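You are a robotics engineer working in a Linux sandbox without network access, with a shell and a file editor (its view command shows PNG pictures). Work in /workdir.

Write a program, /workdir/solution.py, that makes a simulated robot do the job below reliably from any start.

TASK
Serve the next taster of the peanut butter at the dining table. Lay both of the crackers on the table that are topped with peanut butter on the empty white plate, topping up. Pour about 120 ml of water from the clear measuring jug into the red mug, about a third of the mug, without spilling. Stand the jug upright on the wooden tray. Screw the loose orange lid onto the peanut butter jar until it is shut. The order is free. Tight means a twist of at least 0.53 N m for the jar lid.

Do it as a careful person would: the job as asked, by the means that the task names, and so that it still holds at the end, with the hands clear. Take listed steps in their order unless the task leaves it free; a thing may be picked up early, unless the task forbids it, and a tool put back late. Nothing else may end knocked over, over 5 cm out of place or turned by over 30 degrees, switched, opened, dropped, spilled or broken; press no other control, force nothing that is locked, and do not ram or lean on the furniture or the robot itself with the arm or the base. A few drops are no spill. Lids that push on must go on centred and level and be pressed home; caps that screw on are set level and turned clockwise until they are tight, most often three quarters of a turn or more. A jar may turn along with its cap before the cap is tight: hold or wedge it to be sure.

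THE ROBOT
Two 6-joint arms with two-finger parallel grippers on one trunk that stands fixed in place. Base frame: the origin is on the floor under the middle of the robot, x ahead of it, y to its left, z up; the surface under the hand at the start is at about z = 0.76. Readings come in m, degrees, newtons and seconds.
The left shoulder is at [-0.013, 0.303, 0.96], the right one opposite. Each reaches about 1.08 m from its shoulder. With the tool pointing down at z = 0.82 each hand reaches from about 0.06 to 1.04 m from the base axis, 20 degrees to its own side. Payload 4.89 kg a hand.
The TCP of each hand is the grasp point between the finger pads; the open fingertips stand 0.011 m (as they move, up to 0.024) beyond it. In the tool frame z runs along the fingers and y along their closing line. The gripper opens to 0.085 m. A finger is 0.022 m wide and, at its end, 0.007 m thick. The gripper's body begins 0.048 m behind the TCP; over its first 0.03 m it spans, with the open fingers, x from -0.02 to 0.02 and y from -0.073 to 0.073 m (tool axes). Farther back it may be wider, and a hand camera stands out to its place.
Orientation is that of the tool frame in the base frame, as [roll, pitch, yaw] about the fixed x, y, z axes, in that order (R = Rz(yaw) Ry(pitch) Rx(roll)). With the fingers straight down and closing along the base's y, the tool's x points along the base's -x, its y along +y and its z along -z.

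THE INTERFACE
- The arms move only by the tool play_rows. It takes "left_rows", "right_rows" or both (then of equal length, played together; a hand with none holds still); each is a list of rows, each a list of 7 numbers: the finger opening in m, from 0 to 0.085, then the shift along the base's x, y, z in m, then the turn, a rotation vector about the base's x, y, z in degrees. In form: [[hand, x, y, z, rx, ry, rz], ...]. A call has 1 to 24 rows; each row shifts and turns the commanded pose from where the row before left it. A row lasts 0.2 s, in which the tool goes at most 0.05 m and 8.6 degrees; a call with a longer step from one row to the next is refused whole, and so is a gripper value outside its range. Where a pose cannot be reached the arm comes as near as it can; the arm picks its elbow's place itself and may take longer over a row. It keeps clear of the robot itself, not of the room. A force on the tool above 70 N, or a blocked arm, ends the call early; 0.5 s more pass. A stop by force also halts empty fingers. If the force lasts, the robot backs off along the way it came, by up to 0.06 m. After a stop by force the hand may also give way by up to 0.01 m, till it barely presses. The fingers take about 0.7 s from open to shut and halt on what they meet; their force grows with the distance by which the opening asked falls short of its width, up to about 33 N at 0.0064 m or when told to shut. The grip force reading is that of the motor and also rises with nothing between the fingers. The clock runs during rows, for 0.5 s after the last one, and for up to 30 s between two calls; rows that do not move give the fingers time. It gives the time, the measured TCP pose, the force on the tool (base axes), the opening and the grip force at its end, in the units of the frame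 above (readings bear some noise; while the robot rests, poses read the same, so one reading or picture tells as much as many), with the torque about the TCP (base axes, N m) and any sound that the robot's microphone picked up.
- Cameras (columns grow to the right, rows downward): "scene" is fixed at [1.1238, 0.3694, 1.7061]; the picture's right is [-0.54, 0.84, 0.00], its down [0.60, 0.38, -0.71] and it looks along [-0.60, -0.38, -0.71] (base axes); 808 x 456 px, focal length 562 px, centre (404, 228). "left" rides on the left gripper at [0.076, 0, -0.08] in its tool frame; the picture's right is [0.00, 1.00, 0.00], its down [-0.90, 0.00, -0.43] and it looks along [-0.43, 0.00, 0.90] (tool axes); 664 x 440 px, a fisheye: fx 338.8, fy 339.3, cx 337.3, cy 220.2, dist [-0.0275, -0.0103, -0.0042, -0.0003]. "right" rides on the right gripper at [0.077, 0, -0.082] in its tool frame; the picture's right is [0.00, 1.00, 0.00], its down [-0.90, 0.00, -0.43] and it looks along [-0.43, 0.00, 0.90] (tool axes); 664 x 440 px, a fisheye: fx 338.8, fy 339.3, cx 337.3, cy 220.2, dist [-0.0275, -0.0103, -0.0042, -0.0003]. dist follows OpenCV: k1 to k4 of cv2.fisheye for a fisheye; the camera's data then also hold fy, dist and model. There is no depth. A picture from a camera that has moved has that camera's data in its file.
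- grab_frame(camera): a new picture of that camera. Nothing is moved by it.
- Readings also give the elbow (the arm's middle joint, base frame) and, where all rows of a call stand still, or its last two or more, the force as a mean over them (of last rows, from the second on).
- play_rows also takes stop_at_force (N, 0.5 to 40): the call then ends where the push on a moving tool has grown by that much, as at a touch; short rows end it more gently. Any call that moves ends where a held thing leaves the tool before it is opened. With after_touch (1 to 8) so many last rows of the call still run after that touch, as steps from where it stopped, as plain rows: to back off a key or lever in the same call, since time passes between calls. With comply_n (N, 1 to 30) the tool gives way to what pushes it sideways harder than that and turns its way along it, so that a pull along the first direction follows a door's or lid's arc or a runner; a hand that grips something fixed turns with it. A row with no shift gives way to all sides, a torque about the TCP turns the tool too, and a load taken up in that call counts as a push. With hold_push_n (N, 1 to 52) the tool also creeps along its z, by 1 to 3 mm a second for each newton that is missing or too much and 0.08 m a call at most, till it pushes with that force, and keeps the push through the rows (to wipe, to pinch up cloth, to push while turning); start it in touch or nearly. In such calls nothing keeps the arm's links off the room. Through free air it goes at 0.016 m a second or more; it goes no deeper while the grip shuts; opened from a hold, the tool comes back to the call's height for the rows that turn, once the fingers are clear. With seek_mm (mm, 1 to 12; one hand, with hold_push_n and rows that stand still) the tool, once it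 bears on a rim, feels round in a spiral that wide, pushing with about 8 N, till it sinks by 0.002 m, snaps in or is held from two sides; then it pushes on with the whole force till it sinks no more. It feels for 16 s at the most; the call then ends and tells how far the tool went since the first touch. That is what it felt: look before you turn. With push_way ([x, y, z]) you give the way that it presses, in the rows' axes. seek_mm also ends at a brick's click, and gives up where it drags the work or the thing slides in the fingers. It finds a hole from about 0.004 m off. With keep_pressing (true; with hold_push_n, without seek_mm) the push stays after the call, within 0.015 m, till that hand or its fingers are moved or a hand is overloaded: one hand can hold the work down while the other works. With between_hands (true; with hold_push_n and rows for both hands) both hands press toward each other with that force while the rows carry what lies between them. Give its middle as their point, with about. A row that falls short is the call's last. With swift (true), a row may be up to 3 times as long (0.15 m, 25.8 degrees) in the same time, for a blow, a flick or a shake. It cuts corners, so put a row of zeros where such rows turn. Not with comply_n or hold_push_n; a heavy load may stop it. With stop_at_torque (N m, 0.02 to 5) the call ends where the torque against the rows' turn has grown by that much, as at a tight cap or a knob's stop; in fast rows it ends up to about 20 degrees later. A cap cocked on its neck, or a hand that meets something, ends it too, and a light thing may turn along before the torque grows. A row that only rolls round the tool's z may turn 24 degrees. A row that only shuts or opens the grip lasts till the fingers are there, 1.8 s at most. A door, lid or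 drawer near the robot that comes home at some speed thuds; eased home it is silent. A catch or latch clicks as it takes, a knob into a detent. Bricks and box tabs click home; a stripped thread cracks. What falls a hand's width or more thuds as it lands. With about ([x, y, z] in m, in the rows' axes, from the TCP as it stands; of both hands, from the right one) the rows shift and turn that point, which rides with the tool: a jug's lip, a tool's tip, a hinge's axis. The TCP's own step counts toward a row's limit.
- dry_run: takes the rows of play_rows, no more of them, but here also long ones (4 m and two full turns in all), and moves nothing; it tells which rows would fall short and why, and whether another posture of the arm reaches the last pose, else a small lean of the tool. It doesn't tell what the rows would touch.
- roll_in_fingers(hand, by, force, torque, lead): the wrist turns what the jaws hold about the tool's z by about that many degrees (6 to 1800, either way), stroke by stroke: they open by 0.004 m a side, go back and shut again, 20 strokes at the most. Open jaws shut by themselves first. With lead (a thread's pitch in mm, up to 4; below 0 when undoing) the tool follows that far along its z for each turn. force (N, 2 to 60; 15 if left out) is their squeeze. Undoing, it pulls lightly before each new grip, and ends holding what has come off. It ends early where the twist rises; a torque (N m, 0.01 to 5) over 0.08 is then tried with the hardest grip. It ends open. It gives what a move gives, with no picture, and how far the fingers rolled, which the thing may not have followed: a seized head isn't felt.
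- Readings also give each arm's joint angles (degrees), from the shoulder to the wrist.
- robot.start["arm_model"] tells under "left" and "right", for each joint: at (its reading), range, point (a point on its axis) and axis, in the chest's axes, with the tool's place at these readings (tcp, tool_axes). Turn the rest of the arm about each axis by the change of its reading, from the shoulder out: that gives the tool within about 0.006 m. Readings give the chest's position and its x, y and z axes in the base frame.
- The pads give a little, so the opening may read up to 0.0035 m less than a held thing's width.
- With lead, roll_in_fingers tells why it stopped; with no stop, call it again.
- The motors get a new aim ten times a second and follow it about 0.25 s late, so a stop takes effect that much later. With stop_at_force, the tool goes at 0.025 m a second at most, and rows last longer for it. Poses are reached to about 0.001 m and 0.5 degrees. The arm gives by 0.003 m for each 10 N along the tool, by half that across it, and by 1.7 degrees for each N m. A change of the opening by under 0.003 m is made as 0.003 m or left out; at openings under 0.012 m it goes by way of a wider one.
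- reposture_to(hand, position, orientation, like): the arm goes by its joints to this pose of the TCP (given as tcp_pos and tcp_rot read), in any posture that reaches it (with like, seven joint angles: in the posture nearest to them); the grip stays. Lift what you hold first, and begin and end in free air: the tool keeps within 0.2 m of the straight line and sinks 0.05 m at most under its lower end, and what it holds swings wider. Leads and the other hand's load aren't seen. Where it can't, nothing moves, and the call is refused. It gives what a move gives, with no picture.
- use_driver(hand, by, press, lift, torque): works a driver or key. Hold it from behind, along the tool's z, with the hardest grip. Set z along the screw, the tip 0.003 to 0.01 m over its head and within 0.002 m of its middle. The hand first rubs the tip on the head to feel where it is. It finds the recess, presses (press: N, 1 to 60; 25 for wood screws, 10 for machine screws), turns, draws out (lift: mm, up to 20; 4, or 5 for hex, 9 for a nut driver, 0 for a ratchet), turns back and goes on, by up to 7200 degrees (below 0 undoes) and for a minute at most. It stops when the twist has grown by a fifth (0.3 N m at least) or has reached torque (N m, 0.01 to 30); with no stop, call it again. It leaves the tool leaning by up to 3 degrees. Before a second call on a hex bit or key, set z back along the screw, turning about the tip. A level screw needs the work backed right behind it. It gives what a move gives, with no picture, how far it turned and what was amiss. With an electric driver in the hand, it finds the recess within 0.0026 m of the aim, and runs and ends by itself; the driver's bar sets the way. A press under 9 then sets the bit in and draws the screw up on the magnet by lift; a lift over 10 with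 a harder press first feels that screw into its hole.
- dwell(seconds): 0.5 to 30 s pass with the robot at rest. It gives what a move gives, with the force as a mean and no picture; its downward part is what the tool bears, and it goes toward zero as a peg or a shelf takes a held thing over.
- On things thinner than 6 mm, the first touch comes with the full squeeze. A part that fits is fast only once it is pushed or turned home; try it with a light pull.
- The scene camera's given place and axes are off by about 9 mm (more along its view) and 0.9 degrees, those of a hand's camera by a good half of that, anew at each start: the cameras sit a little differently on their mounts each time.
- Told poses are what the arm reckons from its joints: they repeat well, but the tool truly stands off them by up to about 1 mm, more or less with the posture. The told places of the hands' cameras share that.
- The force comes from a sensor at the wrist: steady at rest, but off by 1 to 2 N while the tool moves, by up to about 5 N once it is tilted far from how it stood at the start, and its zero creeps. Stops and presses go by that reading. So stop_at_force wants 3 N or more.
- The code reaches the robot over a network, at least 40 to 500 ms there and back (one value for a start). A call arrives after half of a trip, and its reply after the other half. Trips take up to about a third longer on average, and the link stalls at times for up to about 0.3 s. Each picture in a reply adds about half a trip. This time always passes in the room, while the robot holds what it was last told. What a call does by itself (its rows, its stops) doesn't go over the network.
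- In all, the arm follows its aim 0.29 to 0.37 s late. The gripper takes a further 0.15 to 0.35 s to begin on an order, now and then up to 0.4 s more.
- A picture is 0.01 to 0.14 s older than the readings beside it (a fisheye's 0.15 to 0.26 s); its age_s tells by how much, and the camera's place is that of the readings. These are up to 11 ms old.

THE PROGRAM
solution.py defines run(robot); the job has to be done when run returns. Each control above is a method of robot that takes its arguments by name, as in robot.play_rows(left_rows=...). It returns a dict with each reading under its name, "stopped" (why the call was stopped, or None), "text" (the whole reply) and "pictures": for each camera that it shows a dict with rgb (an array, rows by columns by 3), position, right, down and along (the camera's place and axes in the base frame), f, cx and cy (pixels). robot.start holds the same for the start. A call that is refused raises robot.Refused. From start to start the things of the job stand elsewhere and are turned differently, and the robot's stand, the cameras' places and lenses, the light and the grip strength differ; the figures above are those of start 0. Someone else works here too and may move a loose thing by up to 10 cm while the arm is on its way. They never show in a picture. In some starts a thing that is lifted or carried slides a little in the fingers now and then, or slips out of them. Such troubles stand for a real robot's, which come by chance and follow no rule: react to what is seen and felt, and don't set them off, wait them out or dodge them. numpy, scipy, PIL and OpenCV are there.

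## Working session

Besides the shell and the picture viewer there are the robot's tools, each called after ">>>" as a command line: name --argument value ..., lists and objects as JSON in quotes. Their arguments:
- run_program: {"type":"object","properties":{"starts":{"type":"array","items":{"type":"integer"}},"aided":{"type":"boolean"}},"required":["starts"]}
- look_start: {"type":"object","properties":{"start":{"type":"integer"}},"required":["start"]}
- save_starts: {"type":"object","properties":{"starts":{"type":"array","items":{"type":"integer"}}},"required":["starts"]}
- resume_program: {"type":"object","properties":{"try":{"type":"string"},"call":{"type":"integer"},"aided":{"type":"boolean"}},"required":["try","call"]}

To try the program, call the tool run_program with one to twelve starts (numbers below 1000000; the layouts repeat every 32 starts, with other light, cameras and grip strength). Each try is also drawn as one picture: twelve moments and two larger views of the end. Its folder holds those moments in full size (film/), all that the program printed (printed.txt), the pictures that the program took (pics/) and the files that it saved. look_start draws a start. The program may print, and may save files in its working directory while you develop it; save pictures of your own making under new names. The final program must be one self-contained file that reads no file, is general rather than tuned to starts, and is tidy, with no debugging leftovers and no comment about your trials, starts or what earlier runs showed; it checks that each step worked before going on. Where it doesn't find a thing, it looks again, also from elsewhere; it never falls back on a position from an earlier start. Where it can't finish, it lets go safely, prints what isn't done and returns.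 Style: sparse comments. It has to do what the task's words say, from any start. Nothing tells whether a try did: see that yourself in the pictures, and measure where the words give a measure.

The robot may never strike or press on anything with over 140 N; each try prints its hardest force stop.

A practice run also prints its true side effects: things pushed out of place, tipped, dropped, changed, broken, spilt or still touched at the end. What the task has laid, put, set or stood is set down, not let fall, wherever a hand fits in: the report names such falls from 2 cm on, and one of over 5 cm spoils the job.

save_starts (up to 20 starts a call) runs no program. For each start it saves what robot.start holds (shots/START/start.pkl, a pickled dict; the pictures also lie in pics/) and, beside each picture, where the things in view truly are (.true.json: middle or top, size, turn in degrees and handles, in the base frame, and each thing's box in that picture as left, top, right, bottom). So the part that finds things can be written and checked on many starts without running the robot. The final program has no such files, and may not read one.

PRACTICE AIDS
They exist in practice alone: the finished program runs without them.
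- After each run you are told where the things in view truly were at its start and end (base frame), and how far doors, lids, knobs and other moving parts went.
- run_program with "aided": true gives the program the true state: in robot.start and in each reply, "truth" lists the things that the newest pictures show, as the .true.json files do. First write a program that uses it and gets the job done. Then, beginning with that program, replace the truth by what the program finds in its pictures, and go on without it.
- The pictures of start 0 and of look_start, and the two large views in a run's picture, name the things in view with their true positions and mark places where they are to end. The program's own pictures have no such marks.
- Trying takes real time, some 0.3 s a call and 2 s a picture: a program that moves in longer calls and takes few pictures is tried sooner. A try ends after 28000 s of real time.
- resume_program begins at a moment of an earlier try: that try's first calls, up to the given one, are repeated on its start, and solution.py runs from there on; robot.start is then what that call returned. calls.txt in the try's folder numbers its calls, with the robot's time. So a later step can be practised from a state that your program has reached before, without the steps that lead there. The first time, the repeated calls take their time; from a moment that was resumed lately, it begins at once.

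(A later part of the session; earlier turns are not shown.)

```bash
cd /workdir && ls && wc -l src/*.py && cat build.sh && for s in 3 5 7; do echo == $s; cat runs/022_start$s/log.txt; done; cat dev/e13.py
```

```text
__pycache__
build.sh
dev
out
pics
runs
shots
solution.py
src
start0
  343 src/10_core.py
  143 src/20_view.py
  123 src/25_match.py
  275 src/30_find.py
  285 src/40_table.py
  477 src/50_job.py
 1646 total
#!/bin/bash
# build.sh dev|final [extra files]
cd /workdir; m=$1; shift
case $m in
 final) cat src/*.py > solution.py;;
 dev) cat src/*.py "$@" dev/rec.py > solution.py;;
 exp) cat src/[123]*.py "$@" dev/rec.py > solution.py;;
esac
python3 -m py_compile solution.py && wc -l solution.py
== 3
  19   31.4 mount right [-7.4665  5.2421  2.0117  0.3343  0.1318 -0.1339]
  19   31.4 seek jug [ 0.3744 -0.1436] 0.55 err [ 0.3 -2.4] -0.4
  19   31.4 seek cruet stand [ 0.6333 -0.7125] 0.54 err [ 4.3 -3.5] 
  19   31.4 seek jar [ 0.6382 -0.5494] 0.74 err [-0.8 -1.4] 
  19   31.4 seek red mug [0.3333 0.1686] 0.75 err [-2.2  2. ] 
  22   40.7 update jug [ 0.3732 -0.1439] off 0.0013 rating 0.52 err [-0.9 -2.7] 0.2
  27   52.2 
20 0.004 in -31 84 23 y 90 t 0 w 31.6
  30   56.4 deep -31 85 7 y 90 t 0 w 17.6
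  32   58.6 gripped -32 80 10 y 91 t 0 w 10.1
  34   61.5 lifted -35 79 7 y 91 t 4 w 10.1
  37   71.3 carry -35 79 8 y 90 t 4 w 10.1
  40   81.1 carry -34 80 8 y 92 t 6 w 9.5
  41   84.6 feel None True h 0.1078 foot None
  43   86.5 open -37 84 9 y 89 t 0 w 19.9
  45   89.1 free -39 73 42 y 103 t 3 w 19.9
  49   96.7 
20 0.004 in -32 78 28 y 92 t 0 w 31.9
  52  100.9 deep -28 80 14 y 89 t 0 w 17.6
  54  103.2 gripped -30 81 15 y 89 t 0 w 10.1
  56  105.9 lifted -33 80 16 y 89 t 1 w 9.5
  59  115.8 carry -32 79 15 y 89 t 1 w 10.1
  62  125.6 carry -32 79 15 y 90 t 1 w 10.1
  63  129.2 feel None True h 0.1052 foot None
  65  131.0 open -33 80 16 y 90 t 0 w 19.9
  67  133.7 free -33 79 65 y 90 t 0 w 19.9
  71  140.8 
20 0.004 in -31 81 24 y 90 t 0 w 31.9
  74  145.1 deep -31 82 11 y 88 t 0 w 17.9
  76  147.3 gripped -32 80 11 y 88 t 0 w 10.1
  78  150.1 lifted -33 80 12 y 88 t 0 w 9.5
  81  160.0 carry -35 80 15 y 86 t 1 w 10.1
  84  169.8 carry -35 79 16 y 85 t 1 w 10.1
  85  173.2 feel None True h 0.1087 foot None
  87  175.1 open -36 80 16 y 86 t 0 w 19.6
  89  177.8 free -36 79 66 y 86 t 0 w 19.6
  93  185.0 
20 0.009 in -31 82 25 y 90 t 0 w 32.5
  96  189.4 deep -30 84 8 y 88 t 0 w 18.5
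  98  191.7 gripped -30 81 10 y 90 t 0 w 10.1
 100  194.4 lifted -32 79 10 y 90 t 1 w 9.5
 103  204.1 carry -32 80 10 y 90 t 1 w 9.5
 106  213.8 carry -33 79 10 y 90 t 1 w 9.5
 107  217.4 feel None True h 0.1041 foot None
 109  219.3 open -34 83 10 y 92 t 0 w 19.9
 111  221.9 free -33 82 59 y 92 t 0 w 19.9
 115  228.7 
20 0.009 in -31 81 23 y 90 t 0 w 31.9
 118  233.1 deep -30 84 8 y 88 t 0 w 17.9
 120  235.4 gripped -31 80 10 y 89 t 0 w 10.1
 122  238.0 lifted -33 80 10 y 90 t 1 w 9.5
 125  247.8 carry -33 80 10 y 90 t 1 w 9.5
 128  257.6 carry -34 79 10 y 90 t 1 w 9.5
 129  261.1 feel None True h 0.1049 foot None
 131  262.9 open -33 83 10 y 91 t 0 w 19.9
 133  265.6 free -34 82 60 y 91 t 0 w 19.9
 137  272.4 
20 0.009 in -31 81 24 y 90 t 0 w 31.9
 140  276.8 deep -29 84 7 y 88 t 0 w 17.9
 142  279.1 gripped -30 81 9 y 89 t 0 w 10.1
 144  281.8 lifted -32 80 10 y 90 t 1 w 9.5
 147  291.5 carry -32 79 10 y 89 t 2 w 9.5
 150  301.3 carry -32 79 10 y 90 t 1 w 9.5
 151  305.0 feel None True h 0.1026 foot None
 153  306.8 open -32 82 11 y 91 t 0 w 19.9
 155  309.5 free -33 82 59 y 91 t 0 w 19.9
 159  316.8 
10 0.006 in -33 81 18 y 90 t 0 w 31.9
 162  321.1 deep -33 82 2 y 89 t 0 w 17.9
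 164  323.3 gripped -33 81 2 y 89 t 0 w 10.1
 166  326.0 lifted -37 80 3 y 89 t 0 w 10.1
 169  335.8 carry -37 80 3 y 89 t 0 w 10.1
 172  345.9 carry -36 80 3 y 89 t 0 w 10.1
 173  349.5 feel None True h 0.1051 foot None
 175  351.4 open -36 82 2 y 90 t 0 w 20.4
 177  354.1 free -36 82 52 y 90 t 0 w 20.4
 181  361.0 
10 0.006 in -33 81 18 y 90 t 0 w 32.5
 184  365.4 deep -34 83 1 y 88 t 0 w 18.5
 186  367.6 gripped -34 80 2 y 88 t 0 w 10.1
 188  370.3 lifted -37 79 6 y 90 t 1 w 10.4
 191  380.2 carry -37 79 8 y 94 t 5 w 10.4
 194  390.0 carry -36 80 8 y 94 t 5 w 10.4
 195  393.2 feel None True h 0.1119 foot None
 197  395.1 open -41 80 8 y 90 t 0 w 19.6
 199  397.7 free -41 81 58 y 90 t 0 w 19.6
 203  404.8 
10 0.006 in -33 82 18 y 90 t 0 w 31.6
 206  409.2 deep -33 82 2 y 88 t 0 w 17.1
 208  411.7 gripped -33 81 2 y 88 t 0 w 10.1
 210  414.6 lifted -36 79 3 y 89 t 0 w 10.1
 213  424.5 carry -36 79 3 y 89 t 0 w 10.1
 216  434.2 carry -36 79 5 y 86 t 4 w 10.1
 217  437.6 feel None True h 0.1081 foot None
 219  439.5 open -39 79 7 y 91 t 0 w 19.9
 221  442.1 free -39 79 57 y 91 t 0 w 19.9
 221  442.1 end
== 5
  19   30.1 mount right [ 3.6802 -1.6181 -5.235   0.2089  0.0827  0.4092]
  19   30.1 seek jug [ 0.4165 -0.2324] 0.53 err [0.6 0.3] 0.1
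  19   30.1 seek cruet stand [ 0.6848 -0.6652] 0.57 err [ 5.8 -6.2]  BIG
  19   30.1 seek jar [ 0.886  -0.1981] 0.66 err [-1.  -1.1] 
  19   30.1 seek red mug [0.3592 0.1284] 0.74 err [ 0.6 -0.5] 
  22   39.1 update jug [ 0.4157 -0.2339] off 0.0017 rating 0.56 err [-0.2 -1.2] -0.6
  27   50.8 
20 0.004 in -31 -81 24 y -90 t 0 w 31.5
  30   54.8 deep -30 -83 10 y -88 t 0 w 17.5
  32   57.0 gripped -31 -81 11 y -88 t 0 w 9.9
  34   59.5 lifted -33 -80 11 y -88 t 0 w 9.5
  37   69.1 carry -34 -79 12 y -89 t 1 w 9.5
  40   79.2 carry -33 -79 11 y -88 t 0 w 9.5
  41   82.7 feel None True h 0.1047 foot None
  43   84.6 open -34 -82 11 y -90 t 0 w 20.1
  45   87.1 free -34 -82 60 y -90 t 0 w 20.5
  49   94.0 
20 0.004 in -32 -82 25 y -90 t 0 w 32.3
  52   98.0 deep -30 -82 10 y -88 t 0 w 17.9
  54  100.2 gripped -31 -81 12 y -89 t 0 w 9.9
  56  102.8 lifted -33 -80 11 y -89 t 1 w 9.5
  59  112.3 carry -33 -79 11 y -88 t 0 w 9.5
  62  122.0 carry -33 -80 11 y -88 t 1 w 9.5
  63  125.5 feel None True h 0.1056 foot None
  65  127.4 open -35 -82 11 y -90 t 0 w 20.1
  67  129.9 free -34 -83 61 y -90 t 0 w 20.5
  71  136.7 
20 0.004 in -32 -81 25 y -90 t 0 w 31.9
  74  140.7 deep -31 -82 11 y -88 t 0 w 17.9
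  76  142.9 gripped -31 -80 10 y -88 t 0 w 9.9
  78  145.5 lifted -33 -79 11 y -89 t 0 w 9.5
  81  155.1 carry -34 -80 11 y -89 t 0 w 9.5
  84  164.7 carry -34 -80 11 y -89 t 0 w 9.5
  85  168.2 feel None True h 0.1046 foot None
  87  170.0 open -34 -82 11 y -90 t 0 w 20.1
  89  172.6 free -33 -82 60 y -90 t 0 w 20.5
  93  179.3 
20 0.009 in -32 -81 24 y -90 t 0 w 32.3
  96  183.7 deep -29 -84 7 y -88 t 0 w 18.2
  98  185.8 gripped -29 -81 10 y -90 t 0 w 9.9
 100  188.4 lifted -32 -79 10 y -90 t 1 w 9.5
 103  198.1 carry -32 -80 10 y -90 t 1 w 9.5
 106  208.0 carry -33 -79 10 y -90 t 1 w 9.5
 107  211.3 feel None True h 0.1047 foot None
 109  213.2 open -34 -83 10 y -92 t 0 w 20.1
 111  215.7 free -34 -83 59 y -92 t 0 w 20.1
 115  222.3 
20 0.009 in -31 -81 23 y -90 t 0 w 31.9
 118  226.6 deep -30 -84 7 y -88 t 0 w 17.9
 120  228.7 gripped -30 -80 10 y -90 t 0 w 9.9
 122  231.3 lifted -33 -79 11 y -90 t 1 w 9.5
 125  240.9 carry -33 -79 12 y -93 t 5 w 9.9
 128  250.5 carry -32 -79 12 y -94 t 7 w 9.5
 129  253.7 feel None True h 0.1092 foot None
 131  255.5 open -38 -82 10 y -91 t 0 w 20.1
 133  258.1 free -40 -68 34 y -111 t 7 w 20.5
 137  266.3 
20 0.009 in -31 -79 27 y -100 t 0 w 31.9
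 140  270.6 deep -29 -81 12 y -95 t 0 w 17.5
 142  272.7 gripped -29 -80 11 y -95 t 0 w 9.9
 144  275.3 lifted -33 -79 8 y -94 t 0 w 10.3
 147  284.9 carry -34 -79 8 y -93 t 1 w 10.6
 150  294.5 carry -33 -79 7 y -93 t 1 w 10.6
 151  298.0 feel None True h 0.1036 foot None
 153  299.9 open -35 -83 8 y -94 t 0 w 20.1
 155  302.4 free -35 -83 57 y -94 t 0 w 20.1
 159  309.7 
10 0.006 in -33 -82 19 y -90 t 0 w 31.9
 162  313.9 deep -32 -82 1 y -89 t 0 w 17.9
 164  316.1 gripped -34 -81 2 y -89 t 0 w 9.9
 166  318.7 lifted -36 -79 2 y -89 t 0 w 9.9
 169  328.4 carry -39 -77 5 y -92 t 5 w 11.0
 172  338.0 carry -36 -79 6 y -94 t 7 w 9.9
 173  341.3 feel None True h 0.1092 foot None
 175  343.1 open -41 -82 3 y -93 t 0 w 20.1
 177  345.7 free -41 -81 52 y -93 t 0 w 20.5
 181  352.5 
10 0.006 in -33 -82 18 y -90 t 0 w 32.3
 184  356.6 deep -33 -81 3 y -88 t 0 w 17.9
 186  358.8 gripped -33 -81 2 y -88 t 0 w 9.5
 188  361.3 lifted -35 -79 3 y -87 t 1 w 9.5
 191  370.9 carry -35 -80 3 y -87 t 1 w 9.9
 194  380.6 carry -36 -79 2 y -87 t 1 w 9.9
 195  384.2 feel None True h 0.1042 foot None
 197  386.0 open -35 -81 2 y -88 t 0 w 20.1
 199  388.6 free -35 -82 52 y -88 t 0 w 20.5
 203  395.6 
10 0.006 in -33 -82 18 y -90 t 0 w 31.9
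 206  399.8 deep -33 -82 2 y -89 t 0 w 17.9
 208  402.0 gripped -33 -81 1 y -89 t 0 w 9.9
 210  404.8 lifted -47 -73 4 y -90 t 8 w 13.7
 213  414.6 carry -46 -74 5 y -91 t 7 w 13.3
 216  424.4 carry -38 -78 6 y -93 t 6 w 10.3
 217  427.8 feel None True h 0.1084 foot None
 219  429.6 open -39 -80 5 y -90 t 0 w 20.1
 221  432.1 free -40 -80 55 y -90 t 0 w 20.1
 221  432.1 end
== 7
  19   27.2 mount right [ -3.0996  -3.5995 -11.5593   0.0004   0.8935  -0.119 ]
  19   27.2 seek jug [ 0.3283 -0.1482] 0.48 err [ 2.3 -0. ] 0.3
  19   27.2 seek cruet stand [ 0.6872 -0.6634] 0.57 err [ 8.2 -4.4]  BIG
  19   27.2 seek jar [ 0.7517 -0.2373] 0.68 err [ 2.7 -0.3] 
  19   27.2 seek red mug [0.346  0.1349] 0.67 err [2.3 2.2] 
  22   35.6 update jug [ 0.3281 -0.1455] off 0.0028 rating 0.4 err [2.  2.7] -1.1
  28   49.4 
20 0.004 in -31 83 26 y 91 t 0 w 31.9
  31   52.9 deep -31 84 10 y 91 t 0 w 17.7
  33   54.7 gripped -31 81 11 y 91 t 0 w 10.1
  35   56.9 lifted -33 80 11 y 91 t 0 w 10.1
  38   66.2 carry -33 80 8 y 92 t 5 w 9.7
  41   75.2 carry -33 80 8 y 92 t 5 w 9.7
  42   78.4 feel None True h 0.1065 foot None
  44   80.1 open -36 84 9 y 89 t 0 w 19.9
  46   82.3 free -38 84 58 y 89 t 0 w 19.9
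  50   88.8 
20 0.004 in -32 81 25 y 90 t 0 w 31.9
  53   92.2 deep -32 82 11 y 88 t 0 w 18.1
  55   94.0 gripped -32 81 11 y 88 t 0 w 10.1
  57   96.2 lifted -34 80 12 y 89 t 0 w 10.1
  60  105.3 carry -34 80 12 y 89 t 0 w 10.1
  63  114.5 carry -35 80 12 y 89 t 0 w 10.1
  64  117.8 feel None True h 0.1052 foot None
  66  119.5 open -34 83 11 y 91 t 0 w 20.3
  68  121.7 free -34 83 61 y 91 t 0 w 20.3
  72  127.8 
20 0.004 in -32 83 24 y 89 t 0 w 31.9
  75  131.3 deep -30 83 11 y 88 t 0 w 18.4
  77  133.0 gripped -31 81 12 y 88 t 0 w 10.1
  79  135.3 lifted -34 80 12 y 88 t 0 w 9.7
  82  144.4 carry -34 80 12 y 88 t 0 w 9.7
  85  153.5 carry -34 80 12 y 88 t 0 w 9.7
  86  156.7 feel None True h 0.1045 foot None
  88  158.5 open -34 82 12 y 90 t 0 w 19.9
  90  160.7 free -34 82 62 y 90 t 0 w 20.3
  94  166.8 
20 0.009 in -31 82 24 y 89 t 0 w 31.9
  97  170.5 deep -30 85 8 y 87 t 0 w 18.1
  99  172.3 gripped -30 81 10 y 90 t 0 w 10.1
 101  174.5 lifted -32 80 10 y 89 t 1 w 9.7
 104  183.5 carry -32 80 11 y 90 t 2 w 9.7
 107  192.8 carry -33 80 11 y 90 t 1 w 9.7
 108  195.9 feel None True h 0.1041 foot None
 110  197.7 open -33 83 11 y 92 t 0 w 19.9
 112  199.9 free -33 83 60 y 92 t 0 w 19.9
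 116  205.8 
20 0.009 in -32 82 23 y 90 t 0 w 31.9
 119  209.6 deep -29 85 8 y 87 t 0 w 18.1
 121  211.4 gripped -29 81 10 y 89 t 0 w 10.1
 123  213.8 lifted -32 80 10 y 89 t 1 w 9.7
 126  223.0 carry -33 80 11 y 89 t 1 w 9.7
 129  232.1 carry -32 80 11 y 89 t 1 w 9.7
 130  235.3 feel None True h 0.1032 foot None
 132  236.9 open -33 83 11 y 91 t 0 w 19.9
 134  239.1 free -33 84 60 y 91 t 0 w 19.9
 138  245.0 
20 0.009 in -30 82 25 y 89 t 0 w 31.9
 141  248.7 deep -30 85 8 y 88 t 0 w 18.1
 143  250.5 gripped -30 81 10 y 91 t 0 w 10.1
 145  252.7 lifted -32 80 10 y 91 t 1 w 9.7
 148  261.8 carry -33 80 11 y 91 t 1 w 9.7
 151  270.8 carry -32 80 9 y 92 t 3 w 9.7
 152  273.9 feel None True h 0.1049 foot None
 154  275.7 open -34 84 9 y 91 t 0 w 19.9
 156  278.0 free -36 84 59 y 92 t 0 w 19.9
 160  284.4 
10 0.006 in -33 81 18 y 90 t 0 w 31.9
 163  288.1 deep -33 83 2 y 88 t 0 w 18.1
 165  290.2 gripped -33 81 1 y 88 t 0 w 10.1
 167  292.4 lifted -36 80 2 y 89 t 0 w 10.1
 170  301.5 carry -34 80 6 y 93 t 3 w 9.7
 173  310.6 carry -34 80 7 y 93 t 3 w 9.7
 174  313.7 feel None True h 0.1063 foot None
 176  315.4 open -37 80 6 y 90 t 0 w 19.9
 178  317.6 free -37 80 56 y 90 t 0 w 19.9
 182  323.6 
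10 0.006 in -33 81 17 y 90 t 0 w 31.9
 185  327.2 deep -34 83 2 y 89 t 0 w 18.1
 187  329.0 gripped -33 81 2 y 89 t 0 w 10.1
 189  331.1 lifted -36 80 2 y 90 t 0 w 10.1
 192  340.2 carry -36 80 3 y 90 t 0 w 10.1
 195  349.4 carry -35 80 3 y 90 t 0 w 10.1
 196  352.6 feel None True h 0.1045 foot None
 198  354.3 open -37 81 4 y 91 t 0 w 20.3
 200  356.5 free -36 80 54 y 91 t 0 w 20.3
 204  362.5 
10 0.006 in -34 81 19 y 90 t 0 w 32.5
 207  366.4 deep -34 83 1 y 88 t 0 w 18.4
 209  368.4 gripped -34 81 1 y 88 t 0 w 10.1
 211  370.6 lifted -37 80 2 y 88 t 1 w 10.1
 214  379.6 carry -35 79 6 y 87 t 3 w 10.1
 217  388.8 carry -35 80 5 y 87 t 4 w 10.1
 218  391.8 feel None True h 0.1081 foot None
 220  393.6 open -39 79 8 y 92 t 0 w 19.9
 222  395.8 free -39 79 58 y 92 t 0 w 19.9
 222  395.8 end

def tru(name): return [t for t in TRUTH if t['name']==name]
def rel(h,tag):
    h.look(steady=True); t=tru('measuring jug')[0]; loc=(np.array(t['centre'])-h.pose.position)@h.pose.rotation
    print(tag,*(loc*1e3).round().astype(int),'y',round(wrap(t['yaw']-azimuth_of(h.pose.rotation[:,2]))),'t',t['tilt'],'w',round(h.width*1e3,1))
    return t
def run(robot):
    table=Table(robot); R=table.right
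    table.rest(table.left); table.views=table.survey(R)
    (jug,)=table.seek(Jug); table.seek(Cruet); table.seek(Jar); table.seek(Mug)
    table.settle(R,jug,lambda:overhead(jug.position,.225,150))
    side=max((-90,90),key=lambda s:-abs(wrap(jug.yaw+s-190)))
    for i,(lean,deep) in enumerate([(20,.004)]*3+[(20,.009)]*3+[(10,.006)]*3):
        g=Pose(np.array([-.0965,0,.106]),frame(heading(side,-lean),UP)); tool=jug.pose@g
        if i==0: table.go(R,tool.backed(.06)); R.grip(.032)
        else: R.move(tool.backed(.05),pace=.4); R.grip(.032)
        R.approach(tool.backed(.012)); rel(R,f'\n{lean} {deep} in'); R.grip(.018); R.approach(tool.backed(-deep)); rel(R,'deep')
        R.grip(0); rel(R,'gripped')
        R.move((jug.pose@Jug.hanging(g.backed(-deep))).raised(.03),pace=.2); rel(R,'lifted')
        base=R.pose
        for k in range(2):
            R.move(Pose(base.position+[0.04,0.0,0.1],turn([0,0,-15])@base.rotation),pace=.15); R.move(base,pace=.15); rel(R,'carry')
        R.feel(.05,4.5); R.grip(.02); rel(R,'open'); R.move(R.pose.backed(.05),pace=.3); t=rel(R,'free')
        jug.position=at_height(np.array(t['centre'])-.015*heading(t['yaw']),0); jug.yaw=t['yaw']+180
```

```bash
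cd /workdir && cat src/10_core.py
```

```text
"""Serve the peanut butter taster: pour the water, lay the crackers, shut the jar.

Lengths are in metres and angles in degrees, in the robot's base frame.
"""
from functools import cached_property
from typing import NamedTuple

import cv2
import numpy as np
from scipy import ndimage
from scipy.optimize import least_squares, minimize
from scipy.spatial.transform import Rotation

TABLE = 0.76
UP = np.array([0.0, 0.0, 1.0])
OPEN = 0.085


class Trouble(Exception):
    """A step did not work."""


class OutOfReach(Trouble):
    """An arm has no way to do what it should."""


# ---------------------------------------------------------------- geometry

def turn(vector):
    return Rotation.from_rotvec(vector, degrees=True).as_matrix()


def turn_vector(R):
    return Rotation.from_matrix(R).as_rotvec(degrees=True)


def unit(v):
    return np.asarray(v, float) / np.linalg.norm(v)


def heading(azimuth, elevation=0.0):
    a, e = np.radians(azimuth), np.radians(elevation)
    return np.stack([np.cos(a) * np.cos(e), np.sin(a) * np.cos(e), np.sin(e) + 0 * a], -1)


def azimuth_of(v):
    return np.degrees(np.arctan2(v[1], v[0]))


def wrap(angle, period=360):
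    return (angle + period / 2) % period - period / 2


def apart(a, b):
    return np.hypot(a[0] - b[0], a[1] - b[1])


def at_height(p, height):
    return np.array([p[0], p[1], TABLE + height])


def frame(z, x):
    z = unit(z)
    x = unit(x - z * np.dot(x, z))
    return np.column_stack([x, np.cross(z, x), z])


def downward(yaw, lean=0.0):
    """Fingers down, camera toward yaw, leant about the closing line."""
    return frame(-UP, heading(yaw)) @ turn([0, lean, 0])


def swing_and_yaw(R):
    """Splits an orientation into a yaw and a swing from straight down, given in the yawed axes."""
    axis = np.cross(-UP, R[:, 2])
    sine = np.linalg.norm(axis)
    swing = axis / max(sine, 1e-9) * np.degrees(np.arctan2(sine, -R[2, 2]))
    yaw = azimuth_of(turn(-swing) @ R[:, 0])
    return swing @ turn(yaw * UP), yaw


class Pose(NamedTuple):
    position: np.ndarray
    rotation: np.ndarray

    def __matmul__(self, other):
        return Pose(self.position + self.rotation @ other.position, self.rotation @ other.rotation)

    @property
    def inverse(self):
        return Pose(-self.position @ self.rotation, self.rotation.T)

    @property
    def height(self):
        return self.position[2] - TABLE

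    def raised(self, by):
        return Pose(self.position + by * UP, self.rotation)

    def backed(self, by):
        return Pose(self.position - by * self.rotation[:, 2], self.rotation)


def standing(place, yaw=0.0, height=0.0):
    return Pose(at_height(place, height), turn(yaw * UP))


def overhead(place, height, yaw):
    return Pose(at_height(place, height), downward(yaw))


class Line:
    """A straight way between two poses; calling it with 0..1 gives a pose."""

    def __init__(self, start, goal, far_round=False):
        self.start, self.shift = start[0], goal[0] - start[0]
        self.swing, self.yaw = swing_and_yaw(start[1])
        swing, yaw = swing_and_yaw(goal[1])
        self.tip, self.spin = swing - self.swing, wrap(yaw - self.yaw)
        if far_round:
            self.spin -= np.copysign(360, self.spin)

    def __call__(self, s):
        return Pose(self.start + s * self.shift,
                    turn((self.yaw + s * self.spin) * UP) @ turn(self.swing + s * self.tip) @ downward(0))

    def steps(self, shift, angle):
        return max(np.linalg.norm(self.shift) / shift,
                   (np.linalg.norm(self.tip) + abs(self.spin)) / angle, 0.01)


def clearance(balls, posts):
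    """Least gap between balls (x, y, z, radius) and upright posts (x, y, radius, top)."""
    b, p = np.asarray(balls)[:, None], np.asarray(posts)[None]
    side = np.linalg.norm(b[..., :2] - p[..., :2], axis=-1) - p[..., 2]
    above = b[..., 2] - p[..., 3]
    gap = np.where((side > 0) & (above > 0), np.hypot(side, above), np.maximum(side, above))
    return (gap - b[..., 3]).min()


def separation(balls, others):
    a, b = balls[:, None], others[None]
    return (np.linalg.norm(a[..., :3] - b[..., :3], axis=-1) - a[..., 3] - b[..., 3]).min()


# ---------------------------------------------------------------- arms

class Chain:
    """Kinematics of one arm."""
    JOINTS = [0, 1, 3, 4, 5, 6]

    def __init__(self, model, chest):
        self.rest, self.limits, self.points, self.axes = (
            np.array(model[key], float)[self.JOINTS] for key in ("at", "range", "point", "axis"))
        self.points += chest
        self.axes /= np.linalg.norm(self.axes, axis=1, keepdims=True)
        self.tcp = np.array(model["tcp"]) + chest
        self.tool = Rotation.from_matrix(np.array(model["tool_axes"]).T).as_matrix()

    def forward(self, q):
        R, t, points, axes = np.eye(3), np.zeros(3), [], []
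        for point, axis, step in zip(self.points, self.axes, turn(self.axes * (q - self.rest)[:, None])):
            points.append(R @ point + t)
            axes.append(R @ axis)
            t, R = t + R @ (point - step @ point), R @ step
        return R @ self.tcp + t, R @ self.tool, np.array(points), np.array(axes)

    def inverse(self, pose, q):
        for _ in range(25):
            p, R, points, axes = self.forward(q)
            error = np.r_[pose[0] - p, 0.3 * np.radians(turn_vector(pose[1] @ R.T))]
            if np.linalg.norm(error) < 3e-4:
                return q
            J = np.vstack([np.cross(axes, p - points).T, 0.3 * axes.T])
            step = np.degrees(np.linalg.solve(J.T @ J + 1e-5 * np.eye(6), J.T @ error))
            q = q + step * min(1, 20 / np.abs(step).max())
        return None

    def margin(self, q):
        """Degrees to the nearest joint stop or to the stretched or folded elbow."""
        return min((q - self.limits[:, 0]).min(), (self.limits[:, 1] - q).min(), q[2] - 10, 158 - q[2])

    def trace(self, poses, q):
        """The joint angles at each of these close poses, or None if one is out of reach."""
        angles = []
        for pose in poses:
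            before, q = q, self.inverse(pose, q)
            if (q is None or self.margin(q) < 1.5 or np.abs(q - before).max() > 45
                    or apart(pose[0], self.points[0]) < 0.25):
                return None
            angles.append(q)
        return angles

    def route(self, q, goal):
        """The straight way from joint angles q to a pose and the angles along it, or None."""
        start = self.forward(q)[:2]
        for far_round in (False, True):
            line = Line(start, goal, far_round)
            count = int(np.ceil(line.steps(0.04, 13)))
            angles = self.trace([line((i + 1) / count) for i in range(count)], q)
            if angles:
                return line, angles
        return None

    def balls(self, q, opening, load=()):
        """The forearm, wrist, camera and fingers as balls, with those of a load in the tool's frame."""
        p, R, points, _ = self.forward(q)
        y = opening / 2
        half = [(0.006, y + 0.003, 0.009, 0.006), (-0.006, y + 0.003, 0.009, 0.006),
                (0, y + 0.006, -0.012, 0.012), (0, y + 0.014, -0.036, 0.018), (0, 0.053, -0.065, 0.023)]
        hand = np.array(half + [(a, -b, c, r) for a, b, c, r in half] + [
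            (0, 0, -0.08, 0.032), (0, 0, -0.125, 0.045), (0, 0, -0.18, 0.045), (0, 0, -0.242, 0.055),
            (0.078, 0, -0.092, 0.03), *load])
        hand[:, :3] = p + hand[:, :3] @ R.T
        forearm = [np.r_[points[3] + s * (points[2] - points[3]), 0.055] for s in (0, 0.25, 0.5)]
        return np.vstack([hand, forearm, np.r_[points[4], 0.06]])

    def upper_balls(self, q):
        """The base, upper arm and elbow."""
        _, _, (base, shoulder, elbow, wrist, *_), _ = self.forward(q)
        middles = [at_height(base, 0.1), at_height(base, 0.2), *np.linspace(shoulder, elbow, 5), (3 * elbow + wrist) / 4]
        return np.array([(*middle, 0.085) for middle in middles])


class Hand:
    """One arm with its gripper and camera. Both hands share the latest readings."""

    def __init__(self, robot, side, readings):
        self.robot, self.side, self.readings = robot, side, readings
        self.chain = Chain(robot.start["arm_model"][side], np.array(robot.start["chest position"]))
        self.opening = OPEN
        self.mount = np.zeros(6)
        self.load = None    # the thing that is carried
        self.grasp = None   # the tool's pose in that thing's frame

    def read(self, name):
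        return np.array(self.readings[f"{self.side}_{name}"], float)

    @property
    def pose(self):
        return Pose(self.read("tcp_pos"), Rotation.from_euler("xyz", self.read("tcp_rot"), degrees=True).as_matrix())

    @property
    def yaw(self):
        return swing_and_yaw(self.pose.rotation)[1]

    @property
    def joints(self):
        return self.read("joint angles")[Chain.JOINTS]

    @property
    def width(self):
        return float(self.read("grip_width"))

    @property
    def burden(self):
        return self.load.balls(self.grasp) if self.load else ()

    @property
    def balls(self):
        return np.vstack([self.chain.balls(self.joints, self.opening, self.burden), self.chain.upper_balls(self.joints)])

    def plan(self, poses, q=None):
        """The joint angles all along the straight ways through these poses, or None."""
        angles = [self.joints if q is None else q]
        for pose in poses:
            route = self.chain.route(angles[-1], pose)
            if route is None:
                return None
            angles += route[1]
        return angles[1:]

    def note(self, reply):
        self.readings.update(reply)
        if self.load:
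            self.load.stand(self.pose @ self.grasp.inverse)

    def play(self, rows, **options):
        """Returns whether the touch or twist that was asked for stopped the rows."""
        rows = [[float(v) for v in row] for row in rows]
        reply = self.robot.play_rows(**{f"{self.side}_rows": rows}, **options)
        self.note(reply)
        self.opening = rows[-1][0]
        why = reply["stopped"]
        if self.load and ((why and "left the tool" in why) or self.width < self.load.squeeze + 0.001):
            lost, self.load = self.load, None
            raise Trouble(f"the {lost.name} slipped out of the {self.side} hand")
        if why and "asked" not in why and "seek_mm" not in options:
            raise Trouble(why)
        if not why and any("out of reach" in key for key in reply):
            raise Trouble(f"the {self.side} arm fell short")
        return bool(why)

    def sweep(self, way, steps, still=1, **options):
        """Follows way(0..1) in about so many rows, easing in and out."""
        calls = int(np.ceil(steps / 19))
        p, R = self.pose
        for call in range(calls):
            count = int(np.ceil(steps / calls)) + 2
            speed = np.minimum(np.minimum(np.arange(1, count + 1), np.arange(count, 0, -1)), 3)
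            rows = []
            for s in (call + np.cumsum(speed) / speed.sum()) / calls:
                p1, R1 = way(s)
                rows.append([self.opening, *(p1 - p), *turn_vector(R1 @ R.T)])
                p, R = p1, R1
            if call == calls - 1:
                rows += [[self.opening] + [0] * 6] * still
            if self.play(rows, **options):
                return True
        return False

    def move(self, goal, pace=1.0, still=1, **options):
        route = self.chain.route(self.joints, goal)
        if route is None:
            raise OutOfReach(f"the {self.side} arm cannot reach {np.round(goal.position, 2)}")
        line = Line(self.pose, goal, far_round=abs(route[0].spin - Line(self.pose, goal).spin) > 180)
        return self.sweep(line, line.steps(0.045 * pace, 8 * pace), still, **options)

    def approach(self, goal):
        """The last stretch to a grasp, on which nothing may be touched."""
        if self.move(goal, pace=0.2, stop_at_force=8):
            raise Trouble(f"the {self.side} fingers met something")

    def feel(self, depth, force):
        """Creeps down until something is touched; returns whether it was."""
        count = int(np.clip(np.ceil(depth / 0.003), 1, 24))
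        return self.play([[self.opening, 0, 0, -depth / count, 0, 0, 0]] * count, stop_at_force=force)

    def grip(self, opening):
        self.play([[opening] + [0] * 6] * 3)
        return self.width

    def release(self, opening=OPEN):
        self.load = None
        self.grip(opening)

    def wait(self, seconds=0.5):
        self.note(self.robot.dwell(seconds=seconds))

    def look(self, steady=False):
        if not steady:
            self.wait()
        return View(self.robot.grab_frame(camera=self.side)["pictures"][self.side], self.mount)
```

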